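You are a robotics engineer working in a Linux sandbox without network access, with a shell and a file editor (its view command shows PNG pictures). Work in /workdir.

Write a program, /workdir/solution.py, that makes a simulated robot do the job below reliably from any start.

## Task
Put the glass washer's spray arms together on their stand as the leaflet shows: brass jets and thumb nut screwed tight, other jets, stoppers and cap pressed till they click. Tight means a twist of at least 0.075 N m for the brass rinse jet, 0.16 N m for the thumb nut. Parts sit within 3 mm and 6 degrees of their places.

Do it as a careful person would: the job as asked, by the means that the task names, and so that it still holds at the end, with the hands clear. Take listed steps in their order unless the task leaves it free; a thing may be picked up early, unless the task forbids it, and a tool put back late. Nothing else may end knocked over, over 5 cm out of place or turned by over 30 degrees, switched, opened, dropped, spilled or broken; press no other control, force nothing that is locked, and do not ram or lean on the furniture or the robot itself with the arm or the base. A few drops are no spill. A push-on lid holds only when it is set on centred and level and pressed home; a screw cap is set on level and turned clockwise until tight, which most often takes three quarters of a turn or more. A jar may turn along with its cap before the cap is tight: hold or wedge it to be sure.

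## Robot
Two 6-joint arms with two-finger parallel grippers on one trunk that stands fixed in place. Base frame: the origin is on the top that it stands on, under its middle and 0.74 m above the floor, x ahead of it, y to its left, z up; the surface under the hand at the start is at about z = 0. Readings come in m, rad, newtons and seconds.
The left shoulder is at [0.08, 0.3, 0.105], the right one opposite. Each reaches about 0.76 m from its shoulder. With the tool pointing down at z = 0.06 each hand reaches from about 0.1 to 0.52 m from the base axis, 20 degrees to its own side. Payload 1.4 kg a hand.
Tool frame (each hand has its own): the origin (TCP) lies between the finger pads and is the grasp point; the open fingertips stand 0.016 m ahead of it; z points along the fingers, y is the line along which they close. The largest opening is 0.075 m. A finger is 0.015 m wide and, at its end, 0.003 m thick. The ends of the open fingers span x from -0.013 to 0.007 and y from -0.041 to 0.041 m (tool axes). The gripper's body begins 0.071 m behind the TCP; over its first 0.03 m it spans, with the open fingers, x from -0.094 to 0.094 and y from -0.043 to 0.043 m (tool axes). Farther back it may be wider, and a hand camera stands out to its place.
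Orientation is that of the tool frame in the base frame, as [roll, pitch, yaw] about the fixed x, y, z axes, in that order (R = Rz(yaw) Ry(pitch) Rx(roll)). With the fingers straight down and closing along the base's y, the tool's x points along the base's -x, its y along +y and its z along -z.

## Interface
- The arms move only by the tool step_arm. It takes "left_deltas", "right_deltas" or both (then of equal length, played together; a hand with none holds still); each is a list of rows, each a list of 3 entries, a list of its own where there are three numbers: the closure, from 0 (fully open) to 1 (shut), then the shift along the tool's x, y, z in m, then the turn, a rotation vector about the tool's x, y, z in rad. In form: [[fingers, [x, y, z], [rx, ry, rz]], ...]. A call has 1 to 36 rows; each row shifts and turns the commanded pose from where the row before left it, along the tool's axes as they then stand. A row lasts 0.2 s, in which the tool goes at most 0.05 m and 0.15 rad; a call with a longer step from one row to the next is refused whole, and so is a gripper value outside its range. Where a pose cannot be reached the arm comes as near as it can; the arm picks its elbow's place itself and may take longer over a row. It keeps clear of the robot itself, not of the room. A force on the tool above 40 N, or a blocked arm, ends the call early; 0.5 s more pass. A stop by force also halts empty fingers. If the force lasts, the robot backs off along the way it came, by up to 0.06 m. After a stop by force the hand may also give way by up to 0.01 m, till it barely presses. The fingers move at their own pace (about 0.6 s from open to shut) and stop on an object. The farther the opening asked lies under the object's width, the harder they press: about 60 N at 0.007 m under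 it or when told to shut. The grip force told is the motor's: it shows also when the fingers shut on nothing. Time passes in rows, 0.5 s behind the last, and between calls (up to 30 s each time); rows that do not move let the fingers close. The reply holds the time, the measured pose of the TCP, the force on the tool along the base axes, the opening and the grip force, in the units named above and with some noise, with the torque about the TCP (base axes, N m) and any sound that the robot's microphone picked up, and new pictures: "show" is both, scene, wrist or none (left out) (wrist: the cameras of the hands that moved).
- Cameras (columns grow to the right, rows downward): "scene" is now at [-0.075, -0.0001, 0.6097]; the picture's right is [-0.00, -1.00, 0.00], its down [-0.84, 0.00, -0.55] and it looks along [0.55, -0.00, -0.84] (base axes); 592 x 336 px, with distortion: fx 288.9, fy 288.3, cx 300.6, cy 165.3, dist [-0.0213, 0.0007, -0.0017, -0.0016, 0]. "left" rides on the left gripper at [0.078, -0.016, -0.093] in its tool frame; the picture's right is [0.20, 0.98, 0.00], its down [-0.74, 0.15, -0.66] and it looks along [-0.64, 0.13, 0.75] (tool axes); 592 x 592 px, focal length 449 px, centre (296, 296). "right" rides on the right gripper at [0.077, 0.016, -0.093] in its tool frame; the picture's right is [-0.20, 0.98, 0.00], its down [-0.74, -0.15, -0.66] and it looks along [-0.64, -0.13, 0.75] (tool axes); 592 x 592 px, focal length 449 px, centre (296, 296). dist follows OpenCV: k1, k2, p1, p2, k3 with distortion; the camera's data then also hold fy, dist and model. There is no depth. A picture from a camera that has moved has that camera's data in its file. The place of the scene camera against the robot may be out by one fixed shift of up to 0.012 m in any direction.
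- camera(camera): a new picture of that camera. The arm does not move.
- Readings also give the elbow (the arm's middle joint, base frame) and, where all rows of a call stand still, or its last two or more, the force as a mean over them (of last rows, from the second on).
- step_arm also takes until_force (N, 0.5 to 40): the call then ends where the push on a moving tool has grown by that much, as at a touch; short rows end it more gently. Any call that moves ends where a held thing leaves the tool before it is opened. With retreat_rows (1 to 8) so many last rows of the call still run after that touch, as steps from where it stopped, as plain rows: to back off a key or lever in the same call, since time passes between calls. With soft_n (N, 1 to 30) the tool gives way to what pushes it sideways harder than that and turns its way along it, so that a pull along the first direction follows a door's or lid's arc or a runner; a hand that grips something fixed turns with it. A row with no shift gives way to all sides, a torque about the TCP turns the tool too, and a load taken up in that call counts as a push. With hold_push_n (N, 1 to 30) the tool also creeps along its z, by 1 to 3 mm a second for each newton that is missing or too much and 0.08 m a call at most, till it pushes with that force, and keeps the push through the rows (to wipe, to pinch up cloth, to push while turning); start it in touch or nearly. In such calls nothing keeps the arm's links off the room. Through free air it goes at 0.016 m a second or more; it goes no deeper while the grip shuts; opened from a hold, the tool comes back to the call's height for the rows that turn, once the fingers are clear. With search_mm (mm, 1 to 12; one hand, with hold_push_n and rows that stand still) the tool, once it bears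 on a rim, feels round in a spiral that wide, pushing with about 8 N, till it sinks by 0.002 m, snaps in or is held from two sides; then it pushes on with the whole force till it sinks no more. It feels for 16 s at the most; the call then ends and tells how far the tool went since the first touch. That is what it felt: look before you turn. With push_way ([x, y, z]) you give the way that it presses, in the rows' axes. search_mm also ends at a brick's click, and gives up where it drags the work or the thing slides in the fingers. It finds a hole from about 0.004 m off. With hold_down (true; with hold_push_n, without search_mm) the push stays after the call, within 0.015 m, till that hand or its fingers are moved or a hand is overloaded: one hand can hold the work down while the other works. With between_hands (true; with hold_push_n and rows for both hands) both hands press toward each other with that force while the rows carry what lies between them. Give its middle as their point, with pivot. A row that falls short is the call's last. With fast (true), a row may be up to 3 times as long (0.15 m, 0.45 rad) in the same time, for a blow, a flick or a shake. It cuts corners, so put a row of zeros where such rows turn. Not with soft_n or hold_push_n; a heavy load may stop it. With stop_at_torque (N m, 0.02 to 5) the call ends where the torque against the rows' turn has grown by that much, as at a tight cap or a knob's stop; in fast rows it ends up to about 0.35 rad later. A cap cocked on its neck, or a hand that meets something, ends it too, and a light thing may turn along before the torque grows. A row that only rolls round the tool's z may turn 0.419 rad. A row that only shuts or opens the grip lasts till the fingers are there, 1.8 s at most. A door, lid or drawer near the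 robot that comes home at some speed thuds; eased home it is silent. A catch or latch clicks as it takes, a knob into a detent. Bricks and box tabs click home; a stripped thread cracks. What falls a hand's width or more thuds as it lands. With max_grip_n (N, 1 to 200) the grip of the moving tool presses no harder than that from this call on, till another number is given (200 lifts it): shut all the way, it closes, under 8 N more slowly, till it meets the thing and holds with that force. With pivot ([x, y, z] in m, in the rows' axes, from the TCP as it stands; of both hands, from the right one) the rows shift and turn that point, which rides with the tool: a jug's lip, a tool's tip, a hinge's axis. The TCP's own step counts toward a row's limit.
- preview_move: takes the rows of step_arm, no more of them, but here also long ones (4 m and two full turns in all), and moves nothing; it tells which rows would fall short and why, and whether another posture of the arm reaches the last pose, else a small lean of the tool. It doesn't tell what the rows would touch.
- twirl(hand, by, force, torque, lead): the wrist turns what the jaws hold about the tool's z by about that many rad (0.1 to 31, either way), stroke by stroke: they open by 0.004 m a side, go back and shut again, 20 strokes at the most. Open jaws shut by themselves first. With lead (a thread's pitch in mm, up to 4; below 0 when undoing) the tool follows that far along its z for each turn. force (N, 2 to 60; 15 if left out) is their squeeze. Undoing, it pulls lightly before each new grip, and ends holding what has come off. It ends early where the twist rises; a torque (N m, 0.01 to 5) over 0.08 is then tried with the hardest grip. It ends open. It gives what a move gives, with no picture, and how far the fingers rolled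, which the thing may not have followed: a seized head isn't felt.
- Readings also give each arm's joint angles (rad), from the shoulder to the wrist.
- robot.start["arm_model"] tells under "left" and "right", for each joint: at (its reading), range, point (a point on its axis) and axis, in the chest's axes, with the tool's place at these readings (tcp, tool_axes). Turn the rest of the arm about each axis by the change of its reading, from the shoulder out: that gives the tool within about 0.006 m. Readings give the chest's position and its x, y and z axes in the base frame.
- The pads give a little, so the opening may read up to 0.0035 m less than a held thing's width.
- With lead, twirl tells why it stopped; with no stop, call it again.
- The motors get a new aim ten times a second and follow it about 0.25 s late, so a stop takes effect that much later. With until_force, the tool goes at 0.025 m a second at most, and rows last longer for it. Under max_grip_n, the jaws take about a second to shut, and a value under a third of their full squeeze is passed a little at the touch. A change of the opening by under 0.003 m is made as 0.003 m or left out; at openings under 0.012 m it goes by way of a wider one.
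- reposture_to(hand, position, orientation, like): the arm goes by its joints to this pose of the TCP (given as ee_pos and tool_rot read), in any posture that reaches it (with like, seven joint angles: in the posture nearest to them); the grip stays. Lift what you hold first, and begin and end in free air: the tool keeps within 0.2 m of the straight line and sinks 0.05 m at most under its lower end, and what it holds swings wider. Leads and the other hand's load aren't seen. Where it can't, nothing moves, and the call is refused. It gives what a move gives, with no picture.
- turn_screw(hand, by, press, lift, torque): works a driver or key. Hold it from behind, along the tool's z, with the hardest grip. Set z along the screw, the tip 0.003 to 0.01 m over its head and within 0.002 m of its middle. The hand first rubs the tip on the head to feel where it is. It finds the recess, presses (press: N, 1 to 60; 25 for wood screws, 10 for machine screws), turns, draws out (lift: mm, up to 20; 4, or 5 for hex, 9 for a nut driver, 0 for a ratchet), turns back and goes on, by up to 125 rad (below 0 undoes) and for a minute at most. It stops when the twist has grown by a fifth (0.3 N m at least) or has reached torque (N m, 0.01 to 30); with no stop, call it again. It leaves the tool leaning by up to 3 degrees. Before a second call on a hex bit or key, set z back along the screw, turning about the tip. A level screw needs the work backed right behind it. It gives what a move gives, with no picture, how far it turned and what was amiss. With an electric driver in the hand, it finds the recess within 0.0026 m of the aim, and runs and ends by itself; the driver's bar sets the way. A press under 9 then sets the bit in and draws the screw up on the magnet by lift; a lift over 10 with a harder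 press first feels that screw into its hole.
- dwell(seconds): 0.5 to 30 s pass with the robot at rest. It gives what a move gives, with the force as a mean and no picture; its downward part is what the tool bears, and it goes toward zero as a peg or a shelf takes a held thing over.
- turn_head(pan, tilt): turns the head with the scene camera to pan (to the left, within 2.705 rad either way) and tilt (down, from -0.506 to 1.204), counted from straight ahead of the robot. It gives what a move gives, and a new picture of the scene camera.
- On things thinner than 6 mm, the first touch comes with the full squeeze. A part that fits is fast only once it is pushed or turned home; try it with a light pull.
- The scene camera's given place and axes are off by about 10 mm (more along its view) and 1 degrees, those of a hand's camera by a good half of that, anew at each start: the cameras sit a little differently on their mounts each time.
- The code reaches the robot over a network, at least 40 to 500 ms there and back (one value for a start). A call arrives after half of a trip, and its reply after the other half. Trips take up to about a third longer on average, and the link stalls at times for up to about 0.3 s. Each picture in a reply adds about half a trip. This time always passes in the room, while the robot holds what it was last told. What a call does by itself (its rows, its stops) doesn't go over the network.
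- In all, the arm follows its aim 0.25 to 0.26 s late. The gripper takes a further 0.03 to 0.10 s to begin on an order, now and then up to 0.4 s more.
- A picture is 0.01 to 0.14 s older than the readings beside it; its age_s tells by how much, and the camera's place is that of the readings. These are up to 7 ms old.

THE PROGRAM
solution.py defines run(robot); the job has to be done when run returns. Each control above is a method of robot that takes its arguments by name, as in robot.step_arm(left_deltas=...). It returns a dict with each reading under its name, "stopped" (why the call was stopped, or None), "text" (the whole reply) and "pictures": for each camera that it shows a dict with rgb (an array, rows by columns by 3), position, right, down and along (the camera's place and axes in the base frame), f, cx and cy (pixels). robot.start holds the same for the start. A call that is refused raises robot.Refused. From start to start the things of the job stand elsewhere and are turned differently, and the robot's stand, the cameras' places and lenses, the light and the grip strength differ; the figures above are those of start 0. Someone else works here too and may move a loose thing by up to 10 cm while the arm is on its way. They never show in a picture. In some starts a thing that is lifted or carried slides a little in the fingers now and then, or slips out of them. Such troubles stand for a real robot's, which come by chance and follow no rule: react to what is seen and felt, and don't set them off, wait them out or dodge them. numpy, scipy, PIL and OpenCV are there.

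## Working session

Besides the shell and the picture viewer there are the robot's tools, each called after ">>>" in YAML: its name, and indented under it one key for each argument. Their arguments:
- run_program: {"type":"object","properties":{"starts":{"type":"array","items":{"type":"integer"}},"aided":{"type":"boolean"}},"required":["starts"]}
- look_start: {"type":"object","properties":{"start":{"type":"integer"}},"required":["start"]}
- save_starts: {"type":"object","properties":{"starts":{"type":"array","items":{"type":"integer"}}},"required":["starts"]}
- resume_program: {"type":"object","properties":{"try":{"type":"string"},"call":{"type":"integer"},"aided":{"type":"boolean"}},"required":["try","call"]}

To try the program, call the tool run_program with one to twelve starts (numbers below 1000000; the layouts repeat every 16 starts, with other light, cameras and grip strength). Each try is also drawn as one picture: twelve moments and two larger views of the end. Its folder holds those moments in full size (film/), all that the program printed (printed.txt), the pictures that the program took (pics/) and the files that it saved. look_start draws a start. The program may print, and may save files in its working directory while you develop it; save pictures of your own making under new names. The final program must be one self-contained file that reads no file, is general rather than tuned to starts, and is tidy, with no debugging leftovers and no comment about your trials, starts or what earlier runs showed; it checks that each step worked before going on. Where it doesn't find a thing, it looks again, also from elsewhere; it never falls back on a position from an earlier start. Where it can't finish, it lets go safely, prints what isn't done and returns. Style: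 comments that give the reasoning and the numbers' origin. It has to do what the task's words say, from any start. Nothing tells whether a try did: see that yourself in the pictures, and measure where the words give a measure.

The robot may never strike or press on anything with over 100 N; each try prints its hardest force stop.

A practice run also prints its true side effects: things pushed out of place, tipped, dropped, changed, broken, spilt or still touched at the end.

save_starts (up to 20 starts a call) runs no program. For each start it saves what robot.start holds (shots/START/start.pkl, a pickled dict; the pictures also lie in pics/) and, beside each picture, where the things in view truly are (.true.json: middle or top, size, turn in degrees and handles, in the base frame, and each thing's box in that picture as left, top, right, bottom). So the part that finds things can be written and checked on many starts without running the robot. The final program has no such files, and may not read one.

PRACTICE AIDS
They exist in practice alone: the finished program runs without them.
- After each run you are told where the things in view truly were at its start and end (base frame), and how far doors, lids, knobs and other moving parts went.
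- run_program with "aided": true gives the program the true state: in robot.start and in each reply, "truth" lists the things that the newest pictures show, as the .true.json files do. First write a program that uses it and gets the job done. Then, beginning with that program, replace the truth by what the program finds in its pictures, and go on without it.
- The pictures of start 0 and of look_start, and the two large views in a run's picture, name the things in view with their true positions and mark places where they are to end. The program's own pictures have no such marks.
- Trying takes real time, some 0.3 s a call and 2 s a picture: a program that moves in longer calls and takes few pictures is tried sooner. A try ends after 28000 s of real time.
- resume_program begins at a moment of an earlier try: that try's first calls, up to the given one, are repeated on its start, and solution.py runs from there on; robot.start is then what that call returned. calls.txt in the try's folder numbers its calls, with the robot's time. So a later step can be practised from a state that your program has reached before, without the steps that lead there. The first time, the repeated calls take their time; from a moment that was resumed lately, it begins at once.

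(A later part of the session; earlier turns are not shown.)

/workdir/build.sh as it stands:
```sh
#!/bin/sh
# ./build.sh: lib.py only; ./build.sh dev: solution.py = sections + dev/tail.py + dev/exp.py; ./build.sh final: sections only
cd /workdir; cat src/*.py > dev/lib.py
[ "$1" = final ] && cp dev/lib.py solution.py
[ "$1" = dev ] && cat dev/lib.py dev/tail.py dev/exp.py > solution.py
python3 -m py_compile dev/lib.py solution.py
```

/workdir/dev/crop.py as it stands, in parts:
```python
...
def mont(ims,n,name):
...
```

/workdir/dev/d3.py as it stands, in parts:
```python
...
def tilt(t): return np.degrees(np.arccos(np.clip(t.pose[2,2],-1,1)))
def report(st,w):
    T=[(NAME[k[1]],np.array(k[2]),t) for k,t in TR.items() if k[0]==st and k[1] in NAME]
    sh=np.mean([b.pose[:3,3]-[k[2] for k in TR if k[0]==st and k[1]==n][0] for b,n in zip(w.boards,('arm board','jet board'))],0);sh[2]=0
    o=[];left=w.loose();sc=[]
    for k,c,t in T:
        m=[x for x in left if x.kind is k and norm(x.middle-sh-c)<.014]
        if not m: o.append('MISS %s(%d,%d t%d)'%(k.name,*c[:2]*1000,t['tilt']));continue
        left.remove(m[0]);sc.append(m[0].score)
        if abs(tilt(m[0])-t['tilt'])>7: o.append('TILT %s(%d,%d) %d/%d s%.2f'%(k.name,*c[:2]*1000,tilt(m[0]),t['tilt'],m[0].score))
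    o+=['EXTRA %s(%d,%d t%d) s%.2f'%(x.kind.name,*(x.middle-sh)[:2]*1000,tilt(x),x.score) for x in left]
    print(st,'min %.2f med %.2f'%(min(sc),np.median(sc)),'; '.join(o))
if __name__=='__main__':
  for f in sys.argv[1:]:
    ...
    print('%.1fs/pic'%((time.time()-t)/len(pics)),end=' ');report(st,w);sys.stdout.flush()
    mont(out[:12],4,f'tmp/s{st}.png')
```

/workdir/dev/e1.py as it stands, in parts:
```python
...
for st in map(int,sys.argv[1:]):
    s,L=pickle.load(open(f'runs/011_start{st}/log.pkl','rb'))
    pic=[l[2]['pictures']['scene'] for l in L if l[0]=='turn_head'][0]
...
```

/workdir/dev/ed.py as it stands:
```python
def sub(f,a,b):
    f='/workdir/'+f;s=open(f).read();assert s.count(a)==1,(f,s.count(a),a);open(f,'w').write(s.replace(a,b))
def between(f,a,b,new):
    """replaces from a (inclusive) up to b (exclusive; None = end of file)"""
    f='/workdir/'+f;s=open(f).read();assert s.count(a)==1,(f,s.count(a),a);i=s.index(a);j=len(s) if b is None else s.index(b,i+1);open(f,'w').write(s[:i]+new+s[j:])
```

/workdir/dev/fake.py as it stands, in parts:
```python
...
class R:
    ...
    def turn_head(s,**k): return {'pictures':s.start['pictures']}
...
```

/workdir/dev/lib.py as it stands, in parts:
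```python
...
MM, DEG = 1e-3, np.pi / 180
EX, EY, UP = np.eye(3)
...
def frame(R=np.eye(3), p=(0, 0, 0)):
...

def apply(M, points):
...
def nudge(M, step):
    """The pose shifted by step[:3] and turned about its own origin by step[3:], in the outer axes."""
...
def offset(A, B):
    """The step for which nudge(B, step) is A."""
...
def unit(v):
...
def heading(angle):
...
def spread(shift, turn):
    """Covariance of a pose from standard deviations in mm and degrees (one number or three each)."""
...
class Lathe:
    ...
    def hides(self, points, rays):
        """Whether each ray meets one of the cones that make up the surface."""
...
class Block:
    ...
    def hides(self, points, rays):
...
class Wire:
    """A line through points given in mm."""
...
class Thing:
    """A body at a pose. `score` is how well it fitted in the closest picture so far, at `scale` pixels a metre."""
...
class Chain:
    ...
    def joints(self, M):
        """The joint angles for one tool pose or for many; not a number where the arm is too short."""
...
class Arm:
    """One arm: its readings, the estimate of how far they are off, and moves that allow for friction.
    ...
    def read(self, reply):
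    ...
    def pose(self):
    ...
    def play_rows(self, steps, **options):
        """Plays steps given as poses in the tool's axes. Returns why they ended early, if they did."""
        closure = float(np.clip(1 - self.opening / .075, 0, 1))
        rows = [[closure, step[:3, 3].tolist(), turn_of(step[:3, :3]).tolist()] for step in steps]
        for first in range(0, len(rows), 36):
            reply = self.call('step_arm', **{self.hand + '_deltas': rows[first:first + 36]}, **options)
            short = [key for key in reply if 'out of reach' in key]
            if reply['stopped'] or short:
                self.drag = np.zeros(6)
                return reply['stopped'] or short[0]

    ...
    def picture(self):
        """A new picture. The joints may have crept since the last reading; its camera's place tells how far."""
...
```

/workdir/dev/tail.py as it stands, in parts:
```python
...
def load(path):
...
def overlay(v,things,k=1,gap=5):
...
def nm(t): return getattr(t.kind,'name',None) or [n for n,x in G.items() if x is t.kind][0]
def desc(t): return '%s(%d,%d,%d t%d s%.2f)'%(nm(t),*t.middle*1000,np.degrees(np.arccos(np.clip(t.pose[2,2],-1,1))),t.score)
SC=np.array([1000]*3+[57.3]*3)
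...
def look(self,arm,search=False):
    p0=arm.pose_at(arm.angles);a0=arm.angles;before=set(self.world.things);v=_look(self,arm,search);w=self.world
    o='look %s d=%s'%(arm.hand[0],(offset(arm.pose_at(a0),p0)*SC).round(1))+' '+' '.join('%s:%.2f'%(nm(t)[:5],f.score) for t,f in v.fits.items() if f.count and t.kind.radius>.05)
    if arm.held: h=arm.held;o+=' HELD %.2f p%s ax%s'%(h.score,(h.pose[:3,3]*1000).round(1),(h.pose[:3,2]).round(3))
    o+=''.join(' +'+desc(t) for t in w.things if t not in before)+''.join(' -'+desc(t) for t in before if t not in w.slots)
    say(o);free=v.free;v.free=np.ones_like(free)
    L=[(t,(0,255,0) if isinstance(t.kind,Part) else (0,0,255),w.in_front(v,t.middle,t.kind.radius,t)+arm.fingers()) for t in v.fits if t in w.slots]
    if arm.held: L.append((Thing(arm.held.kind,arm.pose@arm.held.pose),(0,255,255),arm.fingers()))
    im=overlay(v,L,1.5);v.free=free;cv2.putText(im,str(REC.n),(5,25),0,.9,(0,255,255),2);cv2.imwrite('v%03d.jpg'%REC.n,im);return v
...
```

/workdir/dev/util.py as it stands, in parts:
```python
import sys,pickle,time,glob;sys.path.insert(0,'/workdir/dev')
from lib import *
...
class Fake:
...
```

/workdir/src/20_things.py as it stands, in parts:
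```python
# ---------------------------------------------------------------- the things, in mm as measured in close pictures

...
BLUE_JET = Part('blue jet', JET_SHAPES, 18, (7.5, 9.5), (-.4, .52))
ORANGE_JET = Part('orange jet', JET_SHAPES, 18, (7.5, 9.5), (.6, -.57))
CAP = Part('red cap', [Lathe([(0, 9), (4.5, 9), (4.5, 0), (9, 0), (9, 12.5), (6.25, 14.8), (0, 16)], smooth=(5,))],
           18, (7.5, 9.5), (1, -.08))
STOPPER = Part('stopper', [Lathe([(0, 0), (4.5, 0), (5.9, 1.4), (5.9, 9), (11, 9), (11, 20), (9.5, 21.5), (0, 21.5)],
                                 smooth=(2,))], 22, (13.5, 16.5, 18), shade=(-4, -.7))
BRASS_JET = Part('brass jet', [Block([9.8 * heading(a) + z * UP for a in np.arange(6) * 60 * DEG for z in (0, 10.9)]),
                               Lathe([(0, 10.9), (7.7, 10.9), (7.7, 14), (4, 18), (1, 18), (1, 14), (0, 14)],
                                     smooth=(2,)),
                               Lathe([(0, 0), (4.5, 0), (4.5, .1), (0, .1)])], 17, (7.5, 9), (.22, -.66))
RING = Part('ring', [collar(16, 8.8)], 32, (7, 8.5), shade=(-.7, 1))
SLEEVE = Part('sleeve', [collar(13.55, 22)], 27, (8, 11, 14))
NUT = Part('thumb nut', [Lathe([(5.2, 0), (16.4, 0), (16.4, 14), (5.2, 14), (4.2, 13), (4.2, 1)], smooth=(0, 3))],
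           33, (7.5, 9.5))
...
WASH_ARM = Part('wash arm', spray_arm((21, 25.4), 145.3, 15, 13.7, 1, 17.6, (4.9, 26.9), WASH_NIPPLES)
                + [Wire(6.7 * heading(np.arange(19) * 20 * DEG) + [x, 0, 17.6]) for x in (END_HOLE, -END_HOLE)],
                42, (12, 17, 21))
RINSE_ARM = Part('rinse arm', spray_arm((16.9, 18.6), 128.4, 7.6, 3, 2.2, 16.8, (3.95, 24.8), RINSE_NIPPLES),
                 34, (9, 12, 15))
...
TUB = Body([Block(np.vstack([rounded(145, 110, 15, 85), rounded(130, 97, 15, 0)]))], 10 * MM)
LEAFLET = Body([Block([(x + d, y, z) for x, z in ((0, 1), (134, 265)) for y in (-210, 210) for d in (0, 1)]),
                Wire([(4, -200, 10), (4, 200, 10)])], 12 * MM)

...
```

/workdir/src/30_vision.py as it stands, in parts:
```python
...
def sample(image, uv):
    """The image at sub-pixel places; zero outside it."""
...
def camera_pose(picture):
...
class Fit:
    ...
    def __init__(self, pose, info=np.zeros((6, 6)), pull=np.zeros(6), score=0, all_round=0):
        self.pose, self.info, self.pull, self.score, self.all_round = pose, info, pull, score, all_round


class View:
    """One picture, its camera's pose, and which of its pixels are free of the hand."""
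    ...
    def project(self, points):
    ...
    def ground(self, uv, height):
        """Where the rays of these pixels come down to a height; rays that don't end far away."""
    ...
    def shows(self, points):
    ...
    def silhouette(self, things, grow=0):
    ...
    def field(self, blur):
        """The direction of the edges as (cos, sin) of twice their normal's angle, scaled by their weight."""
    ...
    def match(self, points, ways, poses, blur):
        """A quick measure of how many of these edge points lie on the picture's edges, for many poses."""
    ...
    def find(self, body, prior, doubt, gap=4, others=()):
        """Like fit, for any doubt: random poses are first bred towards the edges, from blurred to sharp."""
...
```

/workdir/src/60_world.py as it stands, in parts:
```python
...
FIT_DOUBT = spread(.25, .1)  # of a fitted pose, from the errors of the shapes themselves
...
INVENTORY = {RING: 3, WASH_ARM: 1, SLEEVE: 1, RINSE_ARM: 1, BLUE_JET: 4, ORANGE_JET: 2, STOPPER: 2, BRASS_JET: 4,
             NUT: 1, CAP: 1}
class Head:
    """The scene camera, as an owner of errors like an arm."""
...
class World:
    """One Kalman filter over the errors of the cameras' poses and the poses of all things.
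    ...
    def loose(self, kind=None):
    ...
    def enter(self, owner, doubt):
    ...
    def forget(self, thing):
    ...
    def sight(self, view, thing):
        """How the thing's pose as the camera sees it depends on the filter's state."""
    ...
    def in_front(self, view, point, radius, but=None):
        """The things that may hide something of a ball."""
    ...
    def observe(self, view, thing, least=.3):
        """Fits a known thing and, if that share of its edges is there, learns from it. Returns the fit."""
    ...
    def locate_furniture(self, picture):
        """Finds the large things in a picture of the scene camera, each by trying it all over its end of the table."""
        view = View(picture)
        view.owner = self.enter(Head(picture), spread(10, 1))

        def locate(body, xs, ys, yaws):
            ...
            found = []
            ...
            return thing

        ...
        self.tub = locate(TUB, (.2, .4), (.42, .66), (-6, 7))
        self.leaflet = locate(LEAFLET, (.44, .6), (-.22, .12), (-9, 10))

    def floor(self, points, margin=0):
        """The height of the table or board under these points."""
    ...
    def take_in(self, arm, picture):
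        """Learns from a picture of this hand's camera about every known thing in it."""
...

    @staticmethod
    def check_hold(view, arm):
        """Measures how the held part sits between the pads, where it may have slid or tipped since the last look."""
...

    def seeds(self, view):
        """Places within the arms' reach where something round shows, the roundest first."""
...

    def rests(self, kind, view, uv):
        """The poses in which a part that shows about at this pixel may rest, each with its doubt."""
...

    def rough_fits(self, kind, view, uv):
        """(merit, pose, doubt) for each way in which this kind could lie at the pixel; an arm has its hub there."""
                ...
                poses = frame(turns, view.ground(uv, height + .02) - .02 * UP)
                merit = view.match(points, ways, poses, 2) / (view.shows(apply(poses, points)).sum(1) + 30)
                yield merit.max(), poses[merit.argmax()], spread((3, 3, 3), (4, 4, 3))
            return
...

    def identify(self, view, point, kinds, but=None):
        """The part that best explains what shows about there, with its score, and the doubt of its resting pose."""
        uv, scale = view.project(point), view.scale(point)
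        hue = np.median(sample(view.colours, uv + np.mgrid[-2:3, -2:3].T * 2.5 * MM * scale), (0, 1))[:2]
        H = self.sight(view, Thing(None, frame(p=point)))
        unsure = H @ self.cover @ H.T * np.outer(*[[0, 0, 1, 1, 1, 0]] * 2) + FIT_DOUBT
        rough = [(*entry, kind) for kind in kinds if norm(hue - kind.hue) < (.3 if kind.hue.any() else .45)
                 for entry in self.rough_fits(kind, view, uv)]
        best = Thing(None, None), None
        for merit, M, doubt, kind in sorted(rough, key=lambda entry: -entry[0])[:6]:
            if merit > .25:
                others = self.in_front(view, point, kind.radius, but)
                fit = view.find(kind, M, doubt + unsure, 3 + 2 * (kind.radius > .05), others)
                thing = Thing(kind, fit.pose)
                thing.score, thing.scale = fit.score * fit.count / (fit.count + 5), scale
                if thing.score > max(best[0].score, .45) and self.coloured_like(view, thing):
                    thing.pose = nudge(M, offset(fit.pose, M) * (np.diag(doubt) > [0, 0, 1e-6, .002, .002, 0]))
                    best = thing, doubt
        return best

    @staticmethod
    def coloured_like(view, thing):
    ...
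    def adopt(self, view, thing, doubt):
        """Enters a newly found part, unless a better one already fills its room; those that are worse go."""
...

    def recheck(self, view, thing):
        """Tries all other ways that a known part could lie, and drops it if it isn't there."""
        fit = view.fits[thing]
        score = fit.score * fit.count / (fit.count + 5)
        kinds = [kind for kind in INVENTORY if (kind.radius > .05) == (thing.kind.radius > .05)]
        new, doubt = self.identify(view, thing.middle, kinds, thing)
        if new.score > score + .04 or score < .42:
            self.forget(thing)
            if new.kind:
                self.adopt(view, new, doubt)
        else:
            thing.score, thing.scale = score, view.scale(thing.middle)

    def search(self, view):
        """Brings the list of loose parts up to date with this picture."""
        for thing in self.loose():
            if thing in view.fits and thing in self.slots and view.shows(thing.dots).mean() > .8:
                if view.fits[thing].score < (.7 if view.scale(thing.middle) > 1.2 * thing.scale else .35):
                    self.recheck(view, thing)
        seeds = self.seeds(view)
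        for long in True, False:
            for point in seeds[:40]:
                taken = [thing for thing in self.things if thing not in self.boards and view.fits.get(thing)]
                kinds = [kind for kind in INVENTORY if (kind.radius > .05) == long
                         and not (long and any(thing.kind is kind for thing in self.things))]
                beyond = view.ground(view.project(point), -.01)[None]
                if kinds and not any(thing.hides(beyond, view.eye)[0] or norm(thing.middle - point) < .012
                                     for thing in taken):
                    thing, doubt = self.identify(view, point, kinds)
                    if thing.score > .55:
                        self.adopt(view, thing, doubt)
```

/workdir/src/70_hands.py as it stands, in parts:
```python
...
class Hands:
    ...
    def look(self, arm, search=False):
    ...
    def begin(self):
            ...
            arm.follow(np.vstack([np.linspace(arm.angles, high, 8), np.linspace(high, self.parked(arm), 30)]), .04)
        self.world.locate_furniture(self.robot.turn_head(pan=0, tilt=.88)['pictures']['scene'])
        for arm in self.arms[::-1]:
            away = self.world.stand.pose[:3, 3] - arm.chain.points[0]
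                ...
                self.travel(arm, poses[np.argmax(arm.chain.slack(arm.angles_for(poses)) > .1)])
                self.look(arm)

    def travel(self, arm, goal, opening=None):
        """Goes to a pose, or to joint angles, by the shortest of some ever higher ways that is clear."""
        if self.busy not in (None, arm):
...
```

View /workdir/tmp/m1.png

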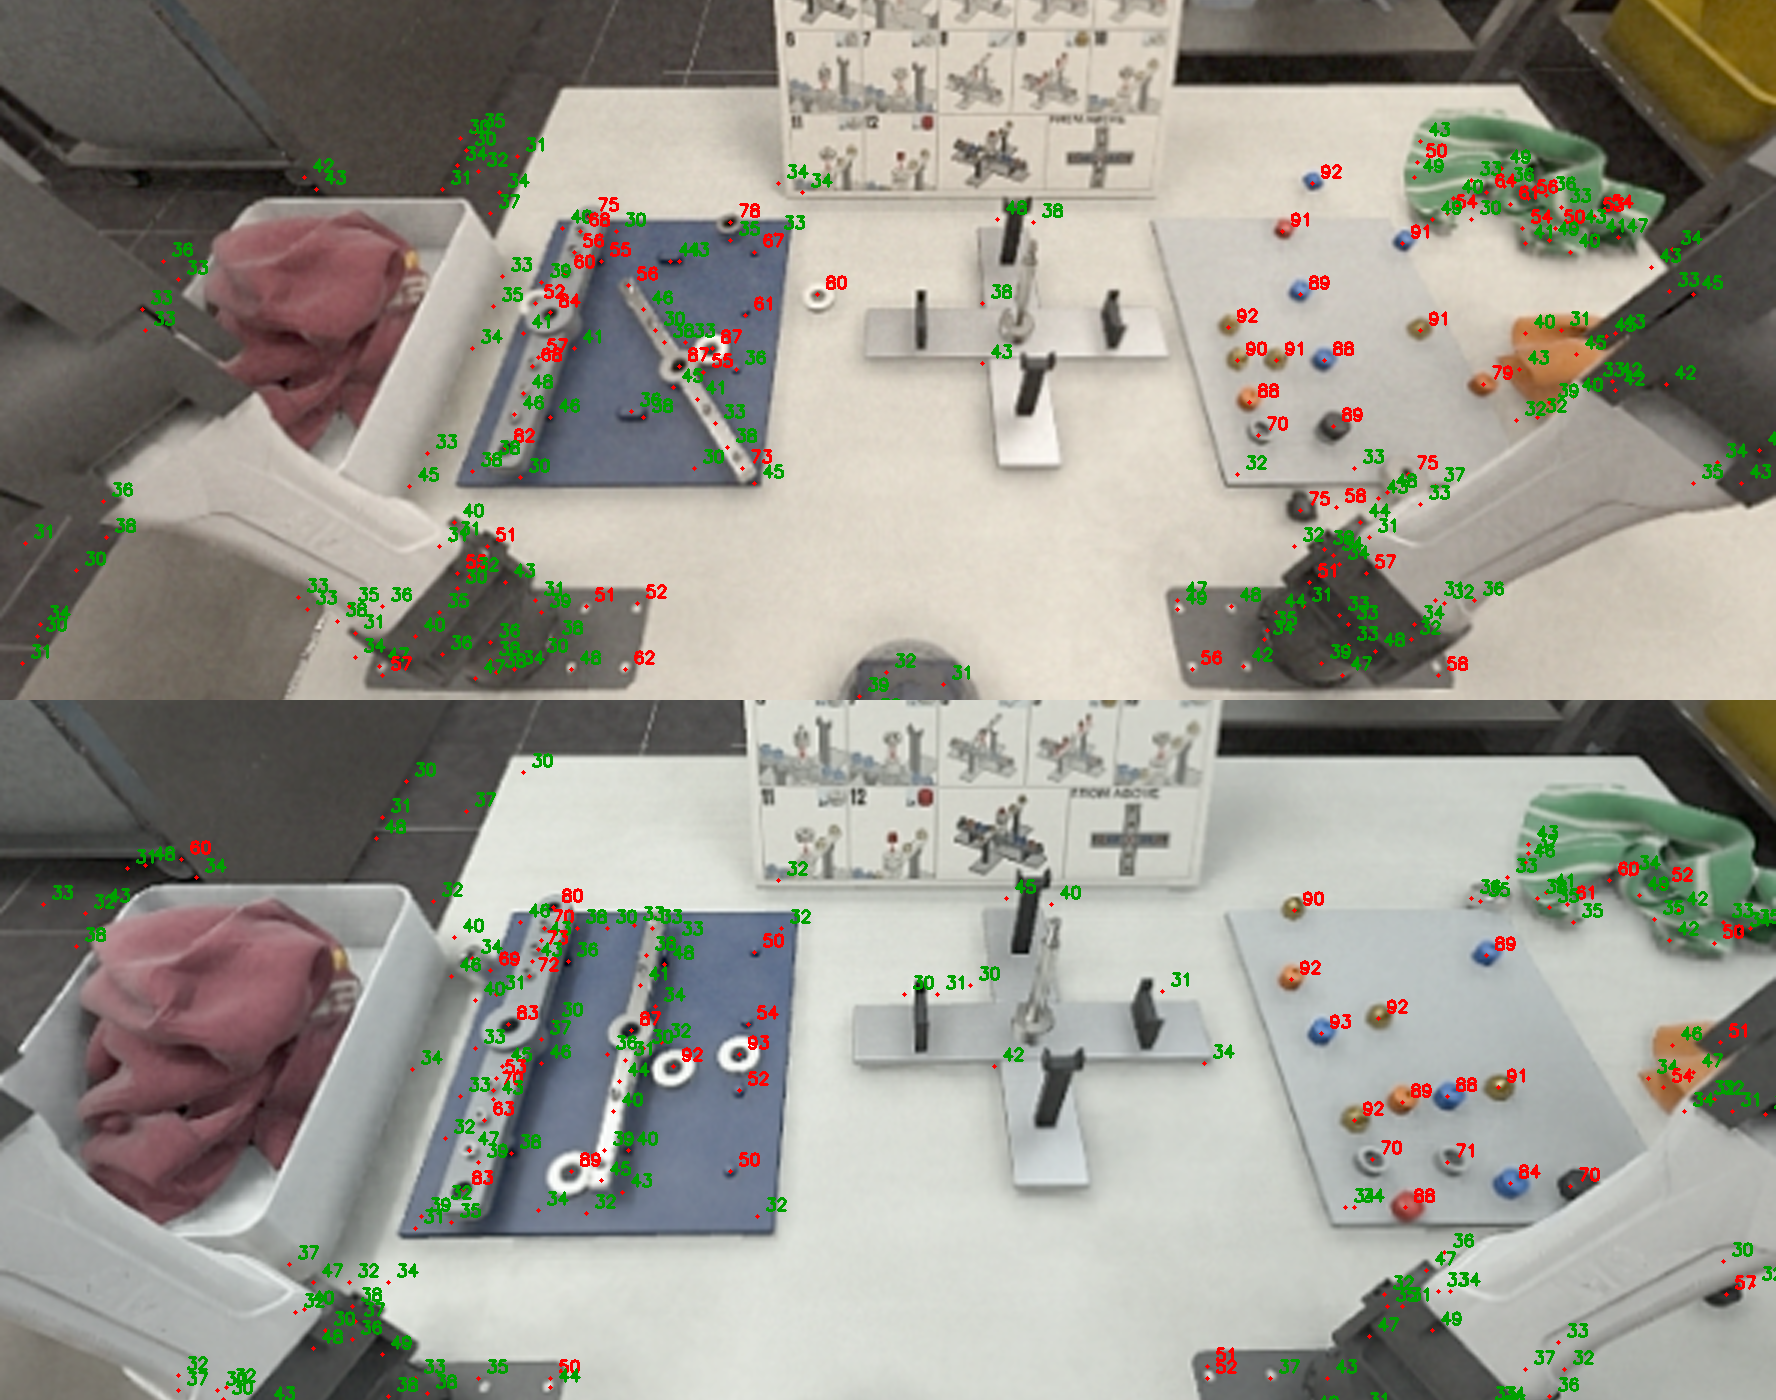

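```bash
cd /workdir && cat > /tmp/p.py <<'E'
import sys;sys.path.insert(0,'/workdir/dev')
from ed import *
V='src/30_vision.py';W='src/60_world.py';H='src/70_hands.py'
sub('src/20_things.py','''((0, 1), (134, 265)) for y in (-210, 210) for d in (0, 1)]),
                Wire([(4, -200, 10), (4, 200, 10)])], 12 * MM)''','''((0, 1), (136, 270)) for y in (-211, 211) for d in (0, 1)]),
                Wire([(4, -200, 10), (4, 200, 10)])], 12 * MM)''')
sub(W,'''        view = View(picture)
        view.owner = self.enter(Head(picture), spread(10, 1))
''','''        view = View(picture)
        view.owner = self.head = self.enter(Head(picture), spread(10, 1))
''')
sub(W,'''        self.leaflet = locate(LEAFLET, (.44, .6), (-.22, .12), (-9, 10))
''','''        self.leaflet = locate(LEAFLET, (.44, .6), (-.22, .12), (-9, 10))
''')
between(W,'    def seeds(self','    def rests(','''    def seeds(self, view, least):
        """Places within the arms' reach where something at least that round shows, the roundest first."""
        step, blur, finest = (1, 0, 0) if view.owner is self.head else (3, 2, 1150)
        uv = np.mgrid[:view.free.shape[1]:step, :view.free.shape[0]:step].T.astype(float)
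        points = view.ground(uv, .015)
        scale = view.scale(points)
        reach = np.min([norm(points - arm.chain.points[0], axis=2) for arm in self.arms], 0)
        searched = (view.free > 0) & ~view.silhouette([self.tub, self.leaflet])
        searched = searched[::step, ::step] & (scale > finest) & (reach < .62) & (reach > .08)
        angles, merit = np.arange(14) * 2 * np.pi / 14, np.zeros(scale.shape, np.float32)
        for radius in 7.5 * MM, 10.5 * MM, 15.5 * MM:
            circle = uv[searched, None] + radius * scale[searched, None, None] * heading(angles)[:, :2]
            found = sample(view.field(blur), circle).reshape(len(circle), 28) @ heading(2 * angles)[:, :2].ravel() / 14
            merit[searched] = np.maximum(merit[searched], found)
        peaks = (merit > least) & (merit == cv2.dilate(merit, np.ones((7, 7))))
        # A part lies on the bare table or a board; round patches of cloths and of the room have none about them.
        colours = view.colours[::step, ::step]
        bare = (norm(colours[..., :2], axis=2) < .12) & (colours[..., 2] > -.8) | (self.floor(view.ground(uv, 0)) > 0)
        circle = uv[peaks, None] + .022 * scale[peaks, None, None] * heading(angles)[:, :2]
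        free = sample(view.free, circle)
        peaks[peaks] = (sample(bare.astype(np.float32), circle / step) * free).sum(1) > .45 * free.sum(1)
        return points[peaks][np.argsort(-merit[peaks])]

    def explains(self, view, point):
        """Whether a known thing is what shows at this point."""
        beyond = view.ground(view.project(point), -.01)[None]
        return any(norm(np.cross(thing.middle - point, unit(point - view.eye))) < .012 or thing.hides(beyond, view.eye)[0]
                   for thing in self.in_front(view, point, .01) if thing not in self.boards)

    def glance(self, picture):
        """Enters what the scene camera shows. A small part is six pixels wide there: a guess, to be checked."""
        view = View(picture)
        view.owner, view.pose, view.fits = self.head, self.head.camera, {}
        for thing in [self.stand, *self.boards]:
            self.observe(view, thing)
        seeds = self.seeds(view, .66)
        for kind in WASH_ARM, RINSE_ARM:
            known = [thing for thing in self.things if thing.kind is kind]
            if known and (known[0] in self.built or self.observe(view, known[0]).score > .4):
                continue
            for thing in known:
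                self.forget(thing)
            found = [self.identify(view, point, [kind]) for point in seeds if not self.explains(view, point)]
            if any(thing.kind for thing, _ in found):
                self.adopt(view, *max(found, key=lambda entry: entry[0].score))
        fixtures = cKDTree(np.vstack([thing.dots for thing in self.fixtures()]))
        for point in seeds:
            uv = view.project(point)
            *hue, shade = np.median(sample(view.colours, uv + heading(np.arange(8.))[:, :2] * view.scale(point) * 5 * MM), 0)
            kind = min((BLUE_JET, ORANGE_JET, CAP, BRASS_JET, STOPPER), key=lambda kind: norm(hue - .8 * kind.hue))
            if kind is BLUE_JET and shade < -1 or kind is STOPPER and shade > -1:  # the blue board's hue, or none
                if fixtures.query(point)[0] < .008:
                    continue
                kind = max((RING, NUT, SLEEVE), key=lambda kind: next(self.rough_fits(kind, view, uv))[0])
            if not self.explains(view, point):
                middle = view.ground(uv, self.floor(point) + .7 * kind.height) - .7 * kind.height * UP
                self.enter(Thing(kind, frame(p=middle)), spread((5, 5, 1), (2, 2, 20)))

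''')
between(W,'    def identify(self','    @staticmethod\n    def coloured_like','''    def identify(self, view, point, kinds, but=None):
        """The part that best explains what shows about there, with its score, and the doubt of its resting pose."""
        uv, scale = view.project(point), view.scale(point)
        hue = np.median(sample(view.colours, uv + np.mgrid[-2:3, -2:3].T * 2.5 * MM * scale), (0, 1))[:2]
        H = self.sight(view, Thing(None, frame(p=point)))
        unsure = H @ self.cover @ H.T * np.outer(*[[0, 0, 1, 1, 1, 0]] * 2) + FIT_DOUBT
        rough = [(*entry, kind) for kind in kinds if norm(hue - kind.hue) < (.3 if kind.hue.any() else .45)
                 for entry in self.rough_fits(kind, view, uv)]
        best = Thing(None, None), None
        for merit, M, doubt, kind in sorted(rough, key=lambda entry: -entry[0])[:6]:
            if merit > .25:
                others = self.in_front(view, point, kind.radius, but)
                fit = view.find(kind, M, doubt + unsure, 3 + 2 * (kind.radius > .05), others)
                thing = Thing(kind, fit.pose)
                thing.score, thing.scale = fit.merit, scale
                if thing.score > max(best[0].score, .35) and self.coloured_like(view, thing):
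                    thing.pose = nudge(M, offset(fit.pose, M) * (np.diag(doubt) > [0, 0, 1e-6, .002, .002, 0]))
                    best = thing, doubt
        return best

''')
sub(V,'''        self.pose, self.info, self.pull, self.score, self.all_round = pose, info, pull, score, all_round
''','''        self.pose, self.info, self.pull, self.score, self.all_round = pose, info, pull, score, all_round
        self.merit = (score + 2 * all_round) / 3
''')
sub(W,'''                merit = view.match(points, ways, poses, 2) / (view.shows(apply(poses, points)).sum(1) + 30)
''','''                merit = view.match(points, ways, poses, 2 * (view.owner is not self.head))
                merit /= view.shows(apply(poses, points)).sum(1) + 30
''')
between(W,'    def recheck(self',None,'''    def recheck(self, view, thing):
        """Tries all other ways that a known part could lie, and drops it if it isn't there."""
        merit = view.fits[thing].merit
        kinds = [kind for kind in INVENTORY if (kind.radius > .05) == (thing.kind.radius > .05)]
        new, doubt = self.identify(view, thing.middle, kinds, thing)
        if new.score > merit + .04 or merit < .35 or not self.coloured_like(view, thing):
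            self.forget(thing)
            if new.kind:
                self.adopt(view, new, doubt)
        else:
            thing.score, thing.scale = merit, view.scale(thing.middle)

    def search(self, view):
        """Brings the list of loose parts up to date with this picture."""
        for thing in self.loose():
            if thing in view.fits and thing in self.slots and self.in_view(view, thing) > .8:
                if view.scale(thing.middle) > 1.25 * thing.scale or view.fits[thing].merit < .3:
                    self.recheck(view, thing)
        for point in self.seeds(view, .34)[:25]:
            if not self.explains(view, point):
                thing, doubt = self.identify(view, point, [kind for kind in INVENTORY if kind.radius < .05])
                if thing.score > .48:
                    self.adopt(view, thing, doubt)

    def in_view(self, view, thing):
        """The share of a thing that neither the hand nor other things hide."""
        dots = thing.dots[::5]
        seen = view.shows(dots)
        for other in self.in_front(view, thing.middle, thing.kind.radius, thing):
            if other not in self.boards:
                seen &= ~other.hides(dots, view.eye)
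        return seen.mean()


''')
sub(H,'''        self.world.locate_furniture(self.robot.turn_head(pan=0, tilt=.88)['pictures']['scene'])
''','''        picture = self.robot.turn_head(pan=0, tilt=.88)['pictures']['scene']
        self.world.locate_furniture(picture)
''')
sub(H,'''                self.look(arm)

    def travel''','''                self.look(arm)
        self.world.glance(picture)

    def travel''')
sub('dev/tail.py',"if f.count and t.kind.radius>.05","if f.score and t.kind.radius>.05")
E
python3 /tmp/p.py; ./build.sh; cat > dev/e2.py <<'E'
# replays a run's log through perception
from d3 import *
def desc(t): return '%s(%d,%d,%d t%d s%.2f)'%(t.kind.name,*t.middle*1000,tilt(t),t.score)
def replay(f,n_cal=6,verbose=True):
    s,L=pickle.load(open(f+'/log.pkl','rb'));st=int(f.split('start')[1])%16
    arms={h:Arm(Fake(s),h) for h in('right','left')};w=World(list(arms.values()));k=0;out=[]
    for i,(n,kw,r) in enumerate(L):
        if n=='turn_head': pic=r['pictures']['scene'];w.locate_furniture(pic)
        elif n=='step_arm':
            for h in arms:
                if h+'_deltas' in kw: arms[h].read(r)
        elif n=='camera':
            h=kw['camera'];a=arms[h];p=r['pictures'][h];a.q=a.chain.joints(camera_pose(p)@inv(a.told_mount));t0=time.time();b=set(w.things)
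            v=w.take_in(a,p);k+=1;t1=time.time()
            if k==n_cal: w.glance(pic);report(st,w)
            elif k>n_cal: w.search(v);out.append(overlay(v,[x for x in v.fits if x in w.slots],.8,flip=True))
            if verbose and k>=n_cal: print(i+1,h[0],'%.1f %.1f'%(t1-t0,time.time()-t1),''.join(' +'+desc(t) for t in w.things if t not in b)+''.join(' -'+desc(t) for t in b if t not in w.slots))
    report(st,w);mont(out[:16],4,f'tmp/s{st}.png')
if __name__=='__main__':
    for f in sys.argv[1:]: replay(f)
E
export OMP_NUM_THREADS=1; (python3 dev/e2.py runs/011_start0 runs/011_start3 > tmp/o1.txt 2>&1 & python3 dev/e2.py runs/011_start6 runs/011_start8 > tmp/o2.txt 2>&1; wait); cat tmp/o1.txt tmp/o2.txt
```

```text
0 min 0.00 med 0.00 MISS sleeve(447,262 t0); MISS wash arm(325,335 t0); MISS rinse arm(268,220 t0); MISS thumb nut(170,-374 t25); EXTRA wash arm(338,343 t2) s0.35; EXTRA ring(338,189 t0) s0.00; EXTRA ring(276,222 t0) s0.00; EXTRA ring(282,379 t0) s0.00; EXTRA ring(375,133 t0) s0.00; EXTRA stopper(455,261 t0) s0.00; EXTRA sleeve(166,-377 t0) s0.00
16 r 0.3 2.0  +wash arm(332,346,19 t2 s0.35) +brass jet(308,-407,16 t0 s0.00) +blue jet(252,-316,16 t0 s0.00) +blue jet(238,-369,16 t0 s0.00) +stopper(415,-422,18 t0 s0.00) +blue jet(444,-368,16 t0 s0.00) +brass jet(256,-515,16 t0 s0.00) +brass jet(289,-337,16 t0 s0.00) +ring(332,193,12 t0 s0.00) +brass jet(253,-402,16 t0 s0.00) +stopper(351,-468,18 t0 s0.00) +red cap(373,-270,15 t0 s0.00) +orange jet(258,-445,16 t0 s0.00) +blue jet(406,-496,16 t0 s0.00) +ring(270,225,12 t0 s0.00) +ring(275,383,12 t0 s0.00) +orange jet(297,-533,8 t0 s0.00) +ring(368,136,12 t0 s0.00) +stopper(448,264,18 t0 s0.00) +sleeve(159,-374,10 t0 s0.00)
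18 r 0.7 2.4  +brass jet(311,-413,17 t0 s0.65) +red cap(380,-273,9 t1 s0.69) -brass jet(311,-412,17 t0 s0.00) -brass jet(291,-339,17 t0 s0.00) -red cap(376,-273,15 t0 s0.00)
20 r 0.3 3.1  -orange jet(300,-539,8 t0 s0.00)
22 r 0.4 3.0  +blue jet(239,-372,16 t179 s0.56) +brass jet(256,-408,17 t0 s0.61) -blue jet(240,-372,16 t0 s0.00) -brass jet(255,-408,17 t0 s0.00)
24 r 0.5 7.0  -ring(270,225,12 t0 s0.00)
26 r 0.2 6.4 
29 l 0.6 4.2  -stopper(448,264,18 t0 s0.00)
31 l 0.4 11.2 
33 l 0.4 3.1  +thumb nut(158,-365,19 t26 s0.53) -sleeve(159,-374,10 t0 s0.00)
35 l 0.5 1.3 
37 l 0.1 1.7 
40 r 0.3 1.2 
42 r 0.6 3.9  +thumb nut(155,-367,10 t32 s0.36) +orange jet(300,-540,8 t0 s0.76) -thumb nut(158,-365,19 t26 s0.53)
44 r 0.4 0.7 
46 r 0.4 5.9 
48 r 0.5 3.2 
50 r 0.2 2.3  +thumb nut(575,-628,10 t30 s0.49)
0 min 0.35 med 0.68 MISS sleeve(447,262 t0); MISS rinse arm(268,220 t0); TILT blue jet(253,-375) 179/0 s0.56; MISS brass jet(303,-341 t0); TILT thumb nut(170,-374) 32/25 s0.36; EXTRA ring(336,192 t0) s0.74; EXTRA ring(281,382 t0) s0.82; EXTRA ring(371,134 t0) s0.74; EXTRA thumb nut(584,-631 t30) s0.49
3 min 0.00 med 0.00 MISS ring(357,368 t0); MISS sleeve(450,187 t0); MISS wash arm(325,335 t0); MISS blue jet(434,-526 t0); TILT blue jet(526,-465) 0/90 s0.00; TILT stopper(155,-325) 0/90 s0.00; MISS blue jet(532,-467 t90); MISS blue jet(585,-490 t88); EXTRA ring(426,-525 t0) s0.00; EXTRA stopper(347,346 t0) s0.00; EXTRA stopper(208,345 t0) s0.00; EXTRA stopper(461,185 t0) s0.00; EXTRA sleeve(172,-414 t0) s0.00; EXTRA sleeve(472,339 t0) s0.00; EXTRA sleeve(287,345 t0) s0.00; EXTRA ring(459,349 t0) s0.00
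16 r 0.2 2.0  +rinse arm(277,207,21 t1 s0.43) +brass jet(314,-310,16 t0 s0.00) +blue jet(511,-466,8 t0 s0.00) +brass jet(277,-344,16 t0 s0.00) +ring(420,-527,12 t0 s0.00) +red cap(434,-403,15 t0 s0.00) +brass jet(308,-492,16 t0 s0.00) +brass jet(278,-308,16 t0 s0.00) +stopper(210,-370,18 t0 s0.00) +blue jet(352,-393,16 t0 s0.00) +blue jet(277,-389,16 t0 s0.00) +orange jet(235,-306,16 t0 s0.00) +ring(303,183,12 t0 s0.00) +stopper(341,344,18 t0 s0.00) +stopper(202,343,18 t0 s0.00) +ring(370,87,4 t0 s0.00) +orange jet(250,-523,16 t0 s0.00) +stopper(455,184,18 t0 s0.00) +sleeve(166,-416,18 t0 s0.00) +sleeve(466,338,18 t0 s0.00) +stopper(140,-320,10 t0 s0.00) +sleeve(281,344,18 t0 s0.00) +ring(453,347,12 t0 s0.00)
18 r 0.6 2.6  -brass jet(316,-313,17 t0 s0.00) -brass jet(277,-346,17 t0 s0.00) -brass jet(278,-310,17 t0 s0.00)
20 r 0.6 2.9  +blue jet(419,-529,16 t0 s0.86) +brass jet(309,-496,17 t0 s0.74) -brass jet(309,-496,17 t0 s0.00) -ring(420,-527,12 t0 s0.00)
22 r 0.5 1.6  +thumb nut(162,-416,14 t0 s0.40) -sleeve(166,-416,18 t0 s0.00)
25 l 0.8 6.3  +ring(484,340,4 t0 s0.44) +ring(357,368,9 t3 s0.58) -sleeve(281,344,18 t0 s0.00) -sleeve(466,338,18 t0 s0.00) -ring(453,347,12 t0 s0.00) -stopper(341,344,18 t0 s0.00)
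27 l 0.4 1.8 
29 l 0.3 1.6  -stopper(455,184,18 t0 s0.00)
31 l 0.3 8.4  -stopper(202,343,18 t0 s0.00)
33 l 0.3 4.5  -ring(485,341,4 t0 s0.44)
35 l 0.3 3.4 
37 l 0.3 4.0 
39 l 0.2 2.6 
42 r 0.2 0.8  +blue jet(512,-470,8 t90 s0.76) -blue jet(511,-466,8 t0 s0.00)
44 r 0.3 3.9  -stopper(140,-320,10 t0 s0.00)
46 r 0.3 2.4  +orange jet(238,-312,16 t179 s0.59) +stopper(146,-329,19 t89 s0.54) -orange jet(238,-311,16 t0 s0.75)
48 r 0.1 0.1 
50 r 0.5 2.0  +brass jet(317,-316,17 t0 s0.63) +brass jet(278,-348,17 t0 s0.66) +brass jet(279,-312,16 t0 s0.68)
3 min 0.43 med 0.74 MISS sleeve(450,187 t0); MISS wash arm(325,335 t0); TILT orange jet(250,-308) 179/0 s0.59; MISS blue jet(532,-467 t90); MISS blue jet(585,-490 t88); EXTRA thumb nut(171,-415 t0) s0.40
6 min 0.00 med 0.00 MISS wash arm(312,340 t0); MISS rinse arm(315,250 t0); MISS blue jet(330,-564 t180); MISS thumb nut(234,-527 t0); MISS stopper(128,-340 t180); MISS stopper(194,-287 t0); TILT orange jet(436,-544) 0/90 s0.00; EXTRA stopper(185,172 t0) s0.00; EXTRA sleeve(320,-557 t0) s0.00; EXTRA ring(291,134 t0) s0.00; EXTRA ring(355,126 t0) s0.00; EXTRA stopper(331,351 t0) s0.00; EXTRA stopper(328,254 t0) s0.00; EXTRA ring(466,355 t0) s0.00; EXTRA ring(196,348 t0) s0.00; EXTRA sleeve(190,-284 t0) s0.00; EXTRA sleeve(201,251 t0) s0.00; EXTRA sleeve(272,348 t0) s0.00; EXTRA sleeve(379,350 t0) s0.00
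16 r 0.2 1.9  +stopper(181,172,18 t0 s0.00) +brass jet(319,-322,16 t0 s0.00) +blue jet(241,-354,16 t0 s0.00) +sleeve(317,-558,10 t0 s0.00) +ring(288,133,12 t0 s0.00) +blue jet(354,-353,16 t0 s0.00) +blue jet(338,-470,16 t0 s0.00) +brass jet(243,-452,16 t0 s0.00) +orange jet(326,-401,16 t0 s0.00) +ring(351,125,4 t0 s0.00) +stopper(327,351,18 t0 s0.00) +stopper(324,253,18 t0 s0.00) +ring(463,354,12 t0 s0.00) +ring(192,347,12 t0 s0.00) +brass jet(220,-393,16 t0 s0.00) +red cap(168,-420,15 t0 s0.00) +ring(432,302,12 t0 s0.00) +brass jet(238,-315,16 t0 s0.00) +orange jet(422,-539,8 t0 s0.00) +sleeve(187,-285,18 t0 s0.00) +sleeve(198,251,18 t0 s0.00) +sleeve(268,347,18 t0 s0.00) +sleeve(376,349,18 t0 s0.00)
18 r 0.7 3.7  +brass jet(244,-456,17 t0 s0.65) -brass jet(222,-396,17 t0 s0.00) -brass jet(241,-316,17 t0 s0.00) -brass jet(243,-455,17 t0 s0.00)
20 r 0.3 2.3  +orange jet(426,-545,8 t90 s0.43) -orange jet(422,-539,8 t0 s0.00)
22 r 0.7 11.7  +ring(345,125,9 t25 s0.77) -sleeve(198,251,18 t0 s0.00) -sleeve(268,347,18 t0 s0.00) -ring(351,125,4 t0 s0.00) -stopper(324,253,18 t0 s0.00)
24 r 0.3 6.6  +sleeve(176,170,19 t2 s0.74) -stopper(181,172,18 t0 s0.00)
27 l 0.8 11.4  -sleeve(376,349,18 t0 s0.00)
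29 l 0.7 13.0  -stopper(327,351,18 t0 s0.00) -ring(192,347,12 t0 s0.00)
32 r 0.3 2.7  +blue jet(322,-568,8 t0 s0.67) +brass jet(222,-397,17 t0 s0.55) -sleeve(317,-558,10 t0 s0.00)
34 r 0.2 1.6 
36 r 0.6 3.1  +stopper(184,-283,18 t1 s0.75) +stopper(116,-336,10 t179 s0.69) -brass jet(323,-324,15 t1 s0.00) -sleeve(187,-285,18 t0 s0.00)
38 r 0.3 1.4  +brass jet(241,-315,17 t0 s0.67)
40 r 0.2 0.8 
43 l 0.2 2.9  +ring(453,354,8 t4 s0.38) -ring(456,351,12 t0 s0.47)
45 l 0.3 5.1 
47 l 0.3 6.3 
49 l 0.2 0.2 
52 r 0.2 1.3 
6 min 0.43 med 0.75 MISS wash arm(312,340 t0); MISS rinse arm(315,250 t0); TILT blue jet(330,-564) 0/180 s0.67; MISS thumb nut(234,-527 t0); MISS brass jet(331,-325 t0); EXTRA ring(290,134 t0) s0.83; EXTRA ring(349,126 t24) s0.77; EXTRA sleeve(181,171 t1) s0.74; EXTRA ring(459,354 t4) s0.38
8 min 0.00 med 0.00 MISS sleeve(406,344 t28); MISS wash arm(325,285 t0); MISS rinse arm(325,195 t0); MISS stopper(128,-568 t180); MISS thumb nut(486,-570 t18); MISS blue jet(415,-534 t0); EXTRA ring(414,-534 t0) s0.00; EXTRA stopper(334,199 t0) s0.00; EXTRA ring(205,297 t0) s0.00; EXTRA stopper(340,298 t0) s0.00; EXTRA sleeve(466,292 t0) s0.00; EXTRA sleeve(418,293 t0) s0.00; EXTRA sleeve(389,294 t0) s0.00; EXTRA sleeve(441,294 t0) s0.00; EXTRA ring(285,298 t0) s0.00; EXTRA stopper(395,328 t0) s0.00
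16 r 0.1 1.9  +blue jet(328,-355,16 t0 s0.00) +ring(315,115,12 t0 s0.00) +ring(305,166,12 t0 s0.00) +brass jet(342,-406,16 t0 s0.00) +brass jet(249,-354,16 t0 s0.00) +orange jet(383,-347,16 t0 s0.00) +brass jet(277,-477,16 t0 s0.00) +brass jet(461,-373,16 t0 s0.00) +ring(413,-532,12 t0 s0.00) +orange jet(265,-397,16 t0 s0.00) +ring(217,226,12 t0 s0.00) +red cap(181,-367,15 t0 s0.00) +blue jet(270,-434,16 t0 s0.00) +stopper(333,202,18 t0 s0.00) +blue jet(198,-450,16 t0 s0.00) +ring(204,299,12 t0 s0.00) +stopper(339,301,18 t0 s0.00) +sleeve(465,295,18 t0 s0.00) +sleeve(417,296,18 t0 s0.00) +sleeve(388,296,18 t0 s0.00) +sleeve(441,297,18 t0 s0.00) +ring(284,301,12 t0 s0.00) +stopper(194,-490,18 t0 s0.00) +stopper(394,331,18 t0 s0.00)
18 r 0.4 2.7  -brass jet(464,-374,17 t0 s0.00) -brass jet(344,-410,17 t0 s0.00) -brass jet(276,-480,17 t0 s0.00)
20 r 0.2 1.4  +blue jet(411,-532,16 t0 s0.84) +thumb nut(482,-568,11 t19 s0.53) -ring(413,-532,12 t0 s0.00)
22 r 0.2 2.3  +stopper(124,-561,10 t0 s0.55)
24 r 0.7 11.3  -ring(217,226,12 t0 s0.00) -ring(284,301,12 t0 s0.00) -stopper(333,202,18 t0 s0.00)
26 r 0.6 9.6  -ring(204,299,12 t0 s0.00)
28 r 0.3 6.9  +ring(212,227,12 t0 s0.54)
31 l 0.9 6.6  +sleeve(405,348,14 t25 s0.69) -stopper(394,331,18 t0 s0.00) -sleeve(388,296,18 t0 s0.00)
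33 l 0.4 5.8  +ring(455,321,18 t44 s0.50) -sleeve(441,297,18 t0 s0.00) -sleeve(417,296,18 t0 s0.00) -stopper(339,301,18 t0 s0.00)
35 l 0.1 2.5  -brass jet(250,-358,16 t0 s0.00)
37 l 0.0 1.0 
39 l 0.2 2.1 
42 r 0.2 2.2 
44 r 0.2 0.9  +brass jet(471,-375,9 t0 s0.57)
46 r 0.2 1.8 
49 l 0.2 2.9  +ring(465,296,15 t1 s0.44) -sleeve(465,295,18 t0 s0.00)
51 l 0.2 2.5 
8 min 0.53 med 0.79 MISS wash arm(325,285 t0); MISS rinse arm(325,195 t0); TILT stopper(128,-568) 0/180 s0.55; MISS brass jet(281,-484 t0); MISS brass jet(349,-414 t0); MISS brass jet(255,-361 t0); EXTRA ring(459,318 t44) s0.50; EXTRA ring(468,293 t1) s0.44
```

```bash
cd /workdir && cat > dev/e3.py <<'E'
# per-hypothesis study at truth places
from e2 import *
import copy
def views(f,n_cal=6):
    s,L=pickle.load(open(f+'/log.pkl','rb'));st=int(f.split('start')[1])%16
    arms={h:Arm(Fake(s),h) for h in('right','left')};w=World(list(arms.values()));k=0
    for i,(n,kw,r) in enumerate(L):
        if n=='turn_head': pic=r['pictures']['scene'];w.locate_furniture(pic)
        elif n=='step_arm':
            for h in arms:
                if h+'_deltas' in kw: arms[h].read(r)
        elif n=='camera':
            h=kw['camera'];a=arms[h];p=r['pictures'][h];a.q=a.chain.joints(camera_pose(p)@inv(a.told_mount))
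            v=w.take_in(a,p);k+=1
            if k>n_cal: yield st,i+1,w,v
def truths(st,w):
    for k,t in TR.items():
        if k[0]==st and k[1] in NAME:
            b,n=(w.boards[0],'arm board') if k[2][1]>0 else (w.boards[1],'jet board')
            c0=np.array([x[2] for x in TR if x[0]==st and x[1]==n][0]);c0[2]=0
            yield NAME[k[1]],apply(b.pose,np.array(k[2])-c0),t['tilt']
if __name__=='__main__':
  out=[]
  for f in sys.argv[2:]:
    for st,i,w,v in views(f):
        S=w.seeds(v,.3)
        for kind,c,tl in truths(st,w):
            if not eval(sys.argv[1]) or not v.shows(c+kind.dots-kind.middle).mean()>.95 or v.scale(c)<1300: continue
            if len(S) and norm(v.project(S)-v.project(c),axis=1).min()<25: c=S[norm(v.project(S)-v.project(c),axis=1).argmin()]
            uv=v.project(c);res=[]
            for m,M,d in sorted(w.rough_fits(kind,v,uv),key=lambda e:-e[0])[:5]:
                fit=v.find(kind,M,d+spread((.2,.2,1.5),.6),3);res.append((fit.merit,Thing(kind,fit.pose),fit))
            res.sort(key=lambda e:-e[0]);t=res[0][1];dots=t.dots;dots=dots[v.shows(dots)&~t.hides(dots+unit(v.eye-dots)*MM,v.eye)]
            col=np.median(sample(v.colours,v.project(dots)),0);r=int(v.scale(c)*(kind.radius+.004));x,y=uv.astype(int)
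            if min(x,y,592-x,592-y)<r: continue
            k=100/r;b=(x-r,y-r,x+r,y+r);A=overlay(v,[],k,box=b,flip=True)[:198,:198];B=overlay(v,[t],k,box=b,flip=True,gap=2)[:198,:198];im=np.vstack([A,B,np.zeros((50,A.shape[1],3),np.uint8)])
            cv2.putText(im,'%d/%d t%d %s'%(st,i,tl,col.round(2)),(0,412),0,.36,(255,255,255));cv2.putText(im,' '.join('%d:%.2f'%(tilt(x[1]),x[0]) for x in res[:3]),(0,434),0,.42,(0,255,255));out.append(im)
  mont(out[:27],9,'tmp/m1.png')
E
export OMP_NUM_THREADS=1; python3 dev/e3.py "kind is BRASS_JET" runs/011_start{0,3,8}
```

```text
(no output)
```

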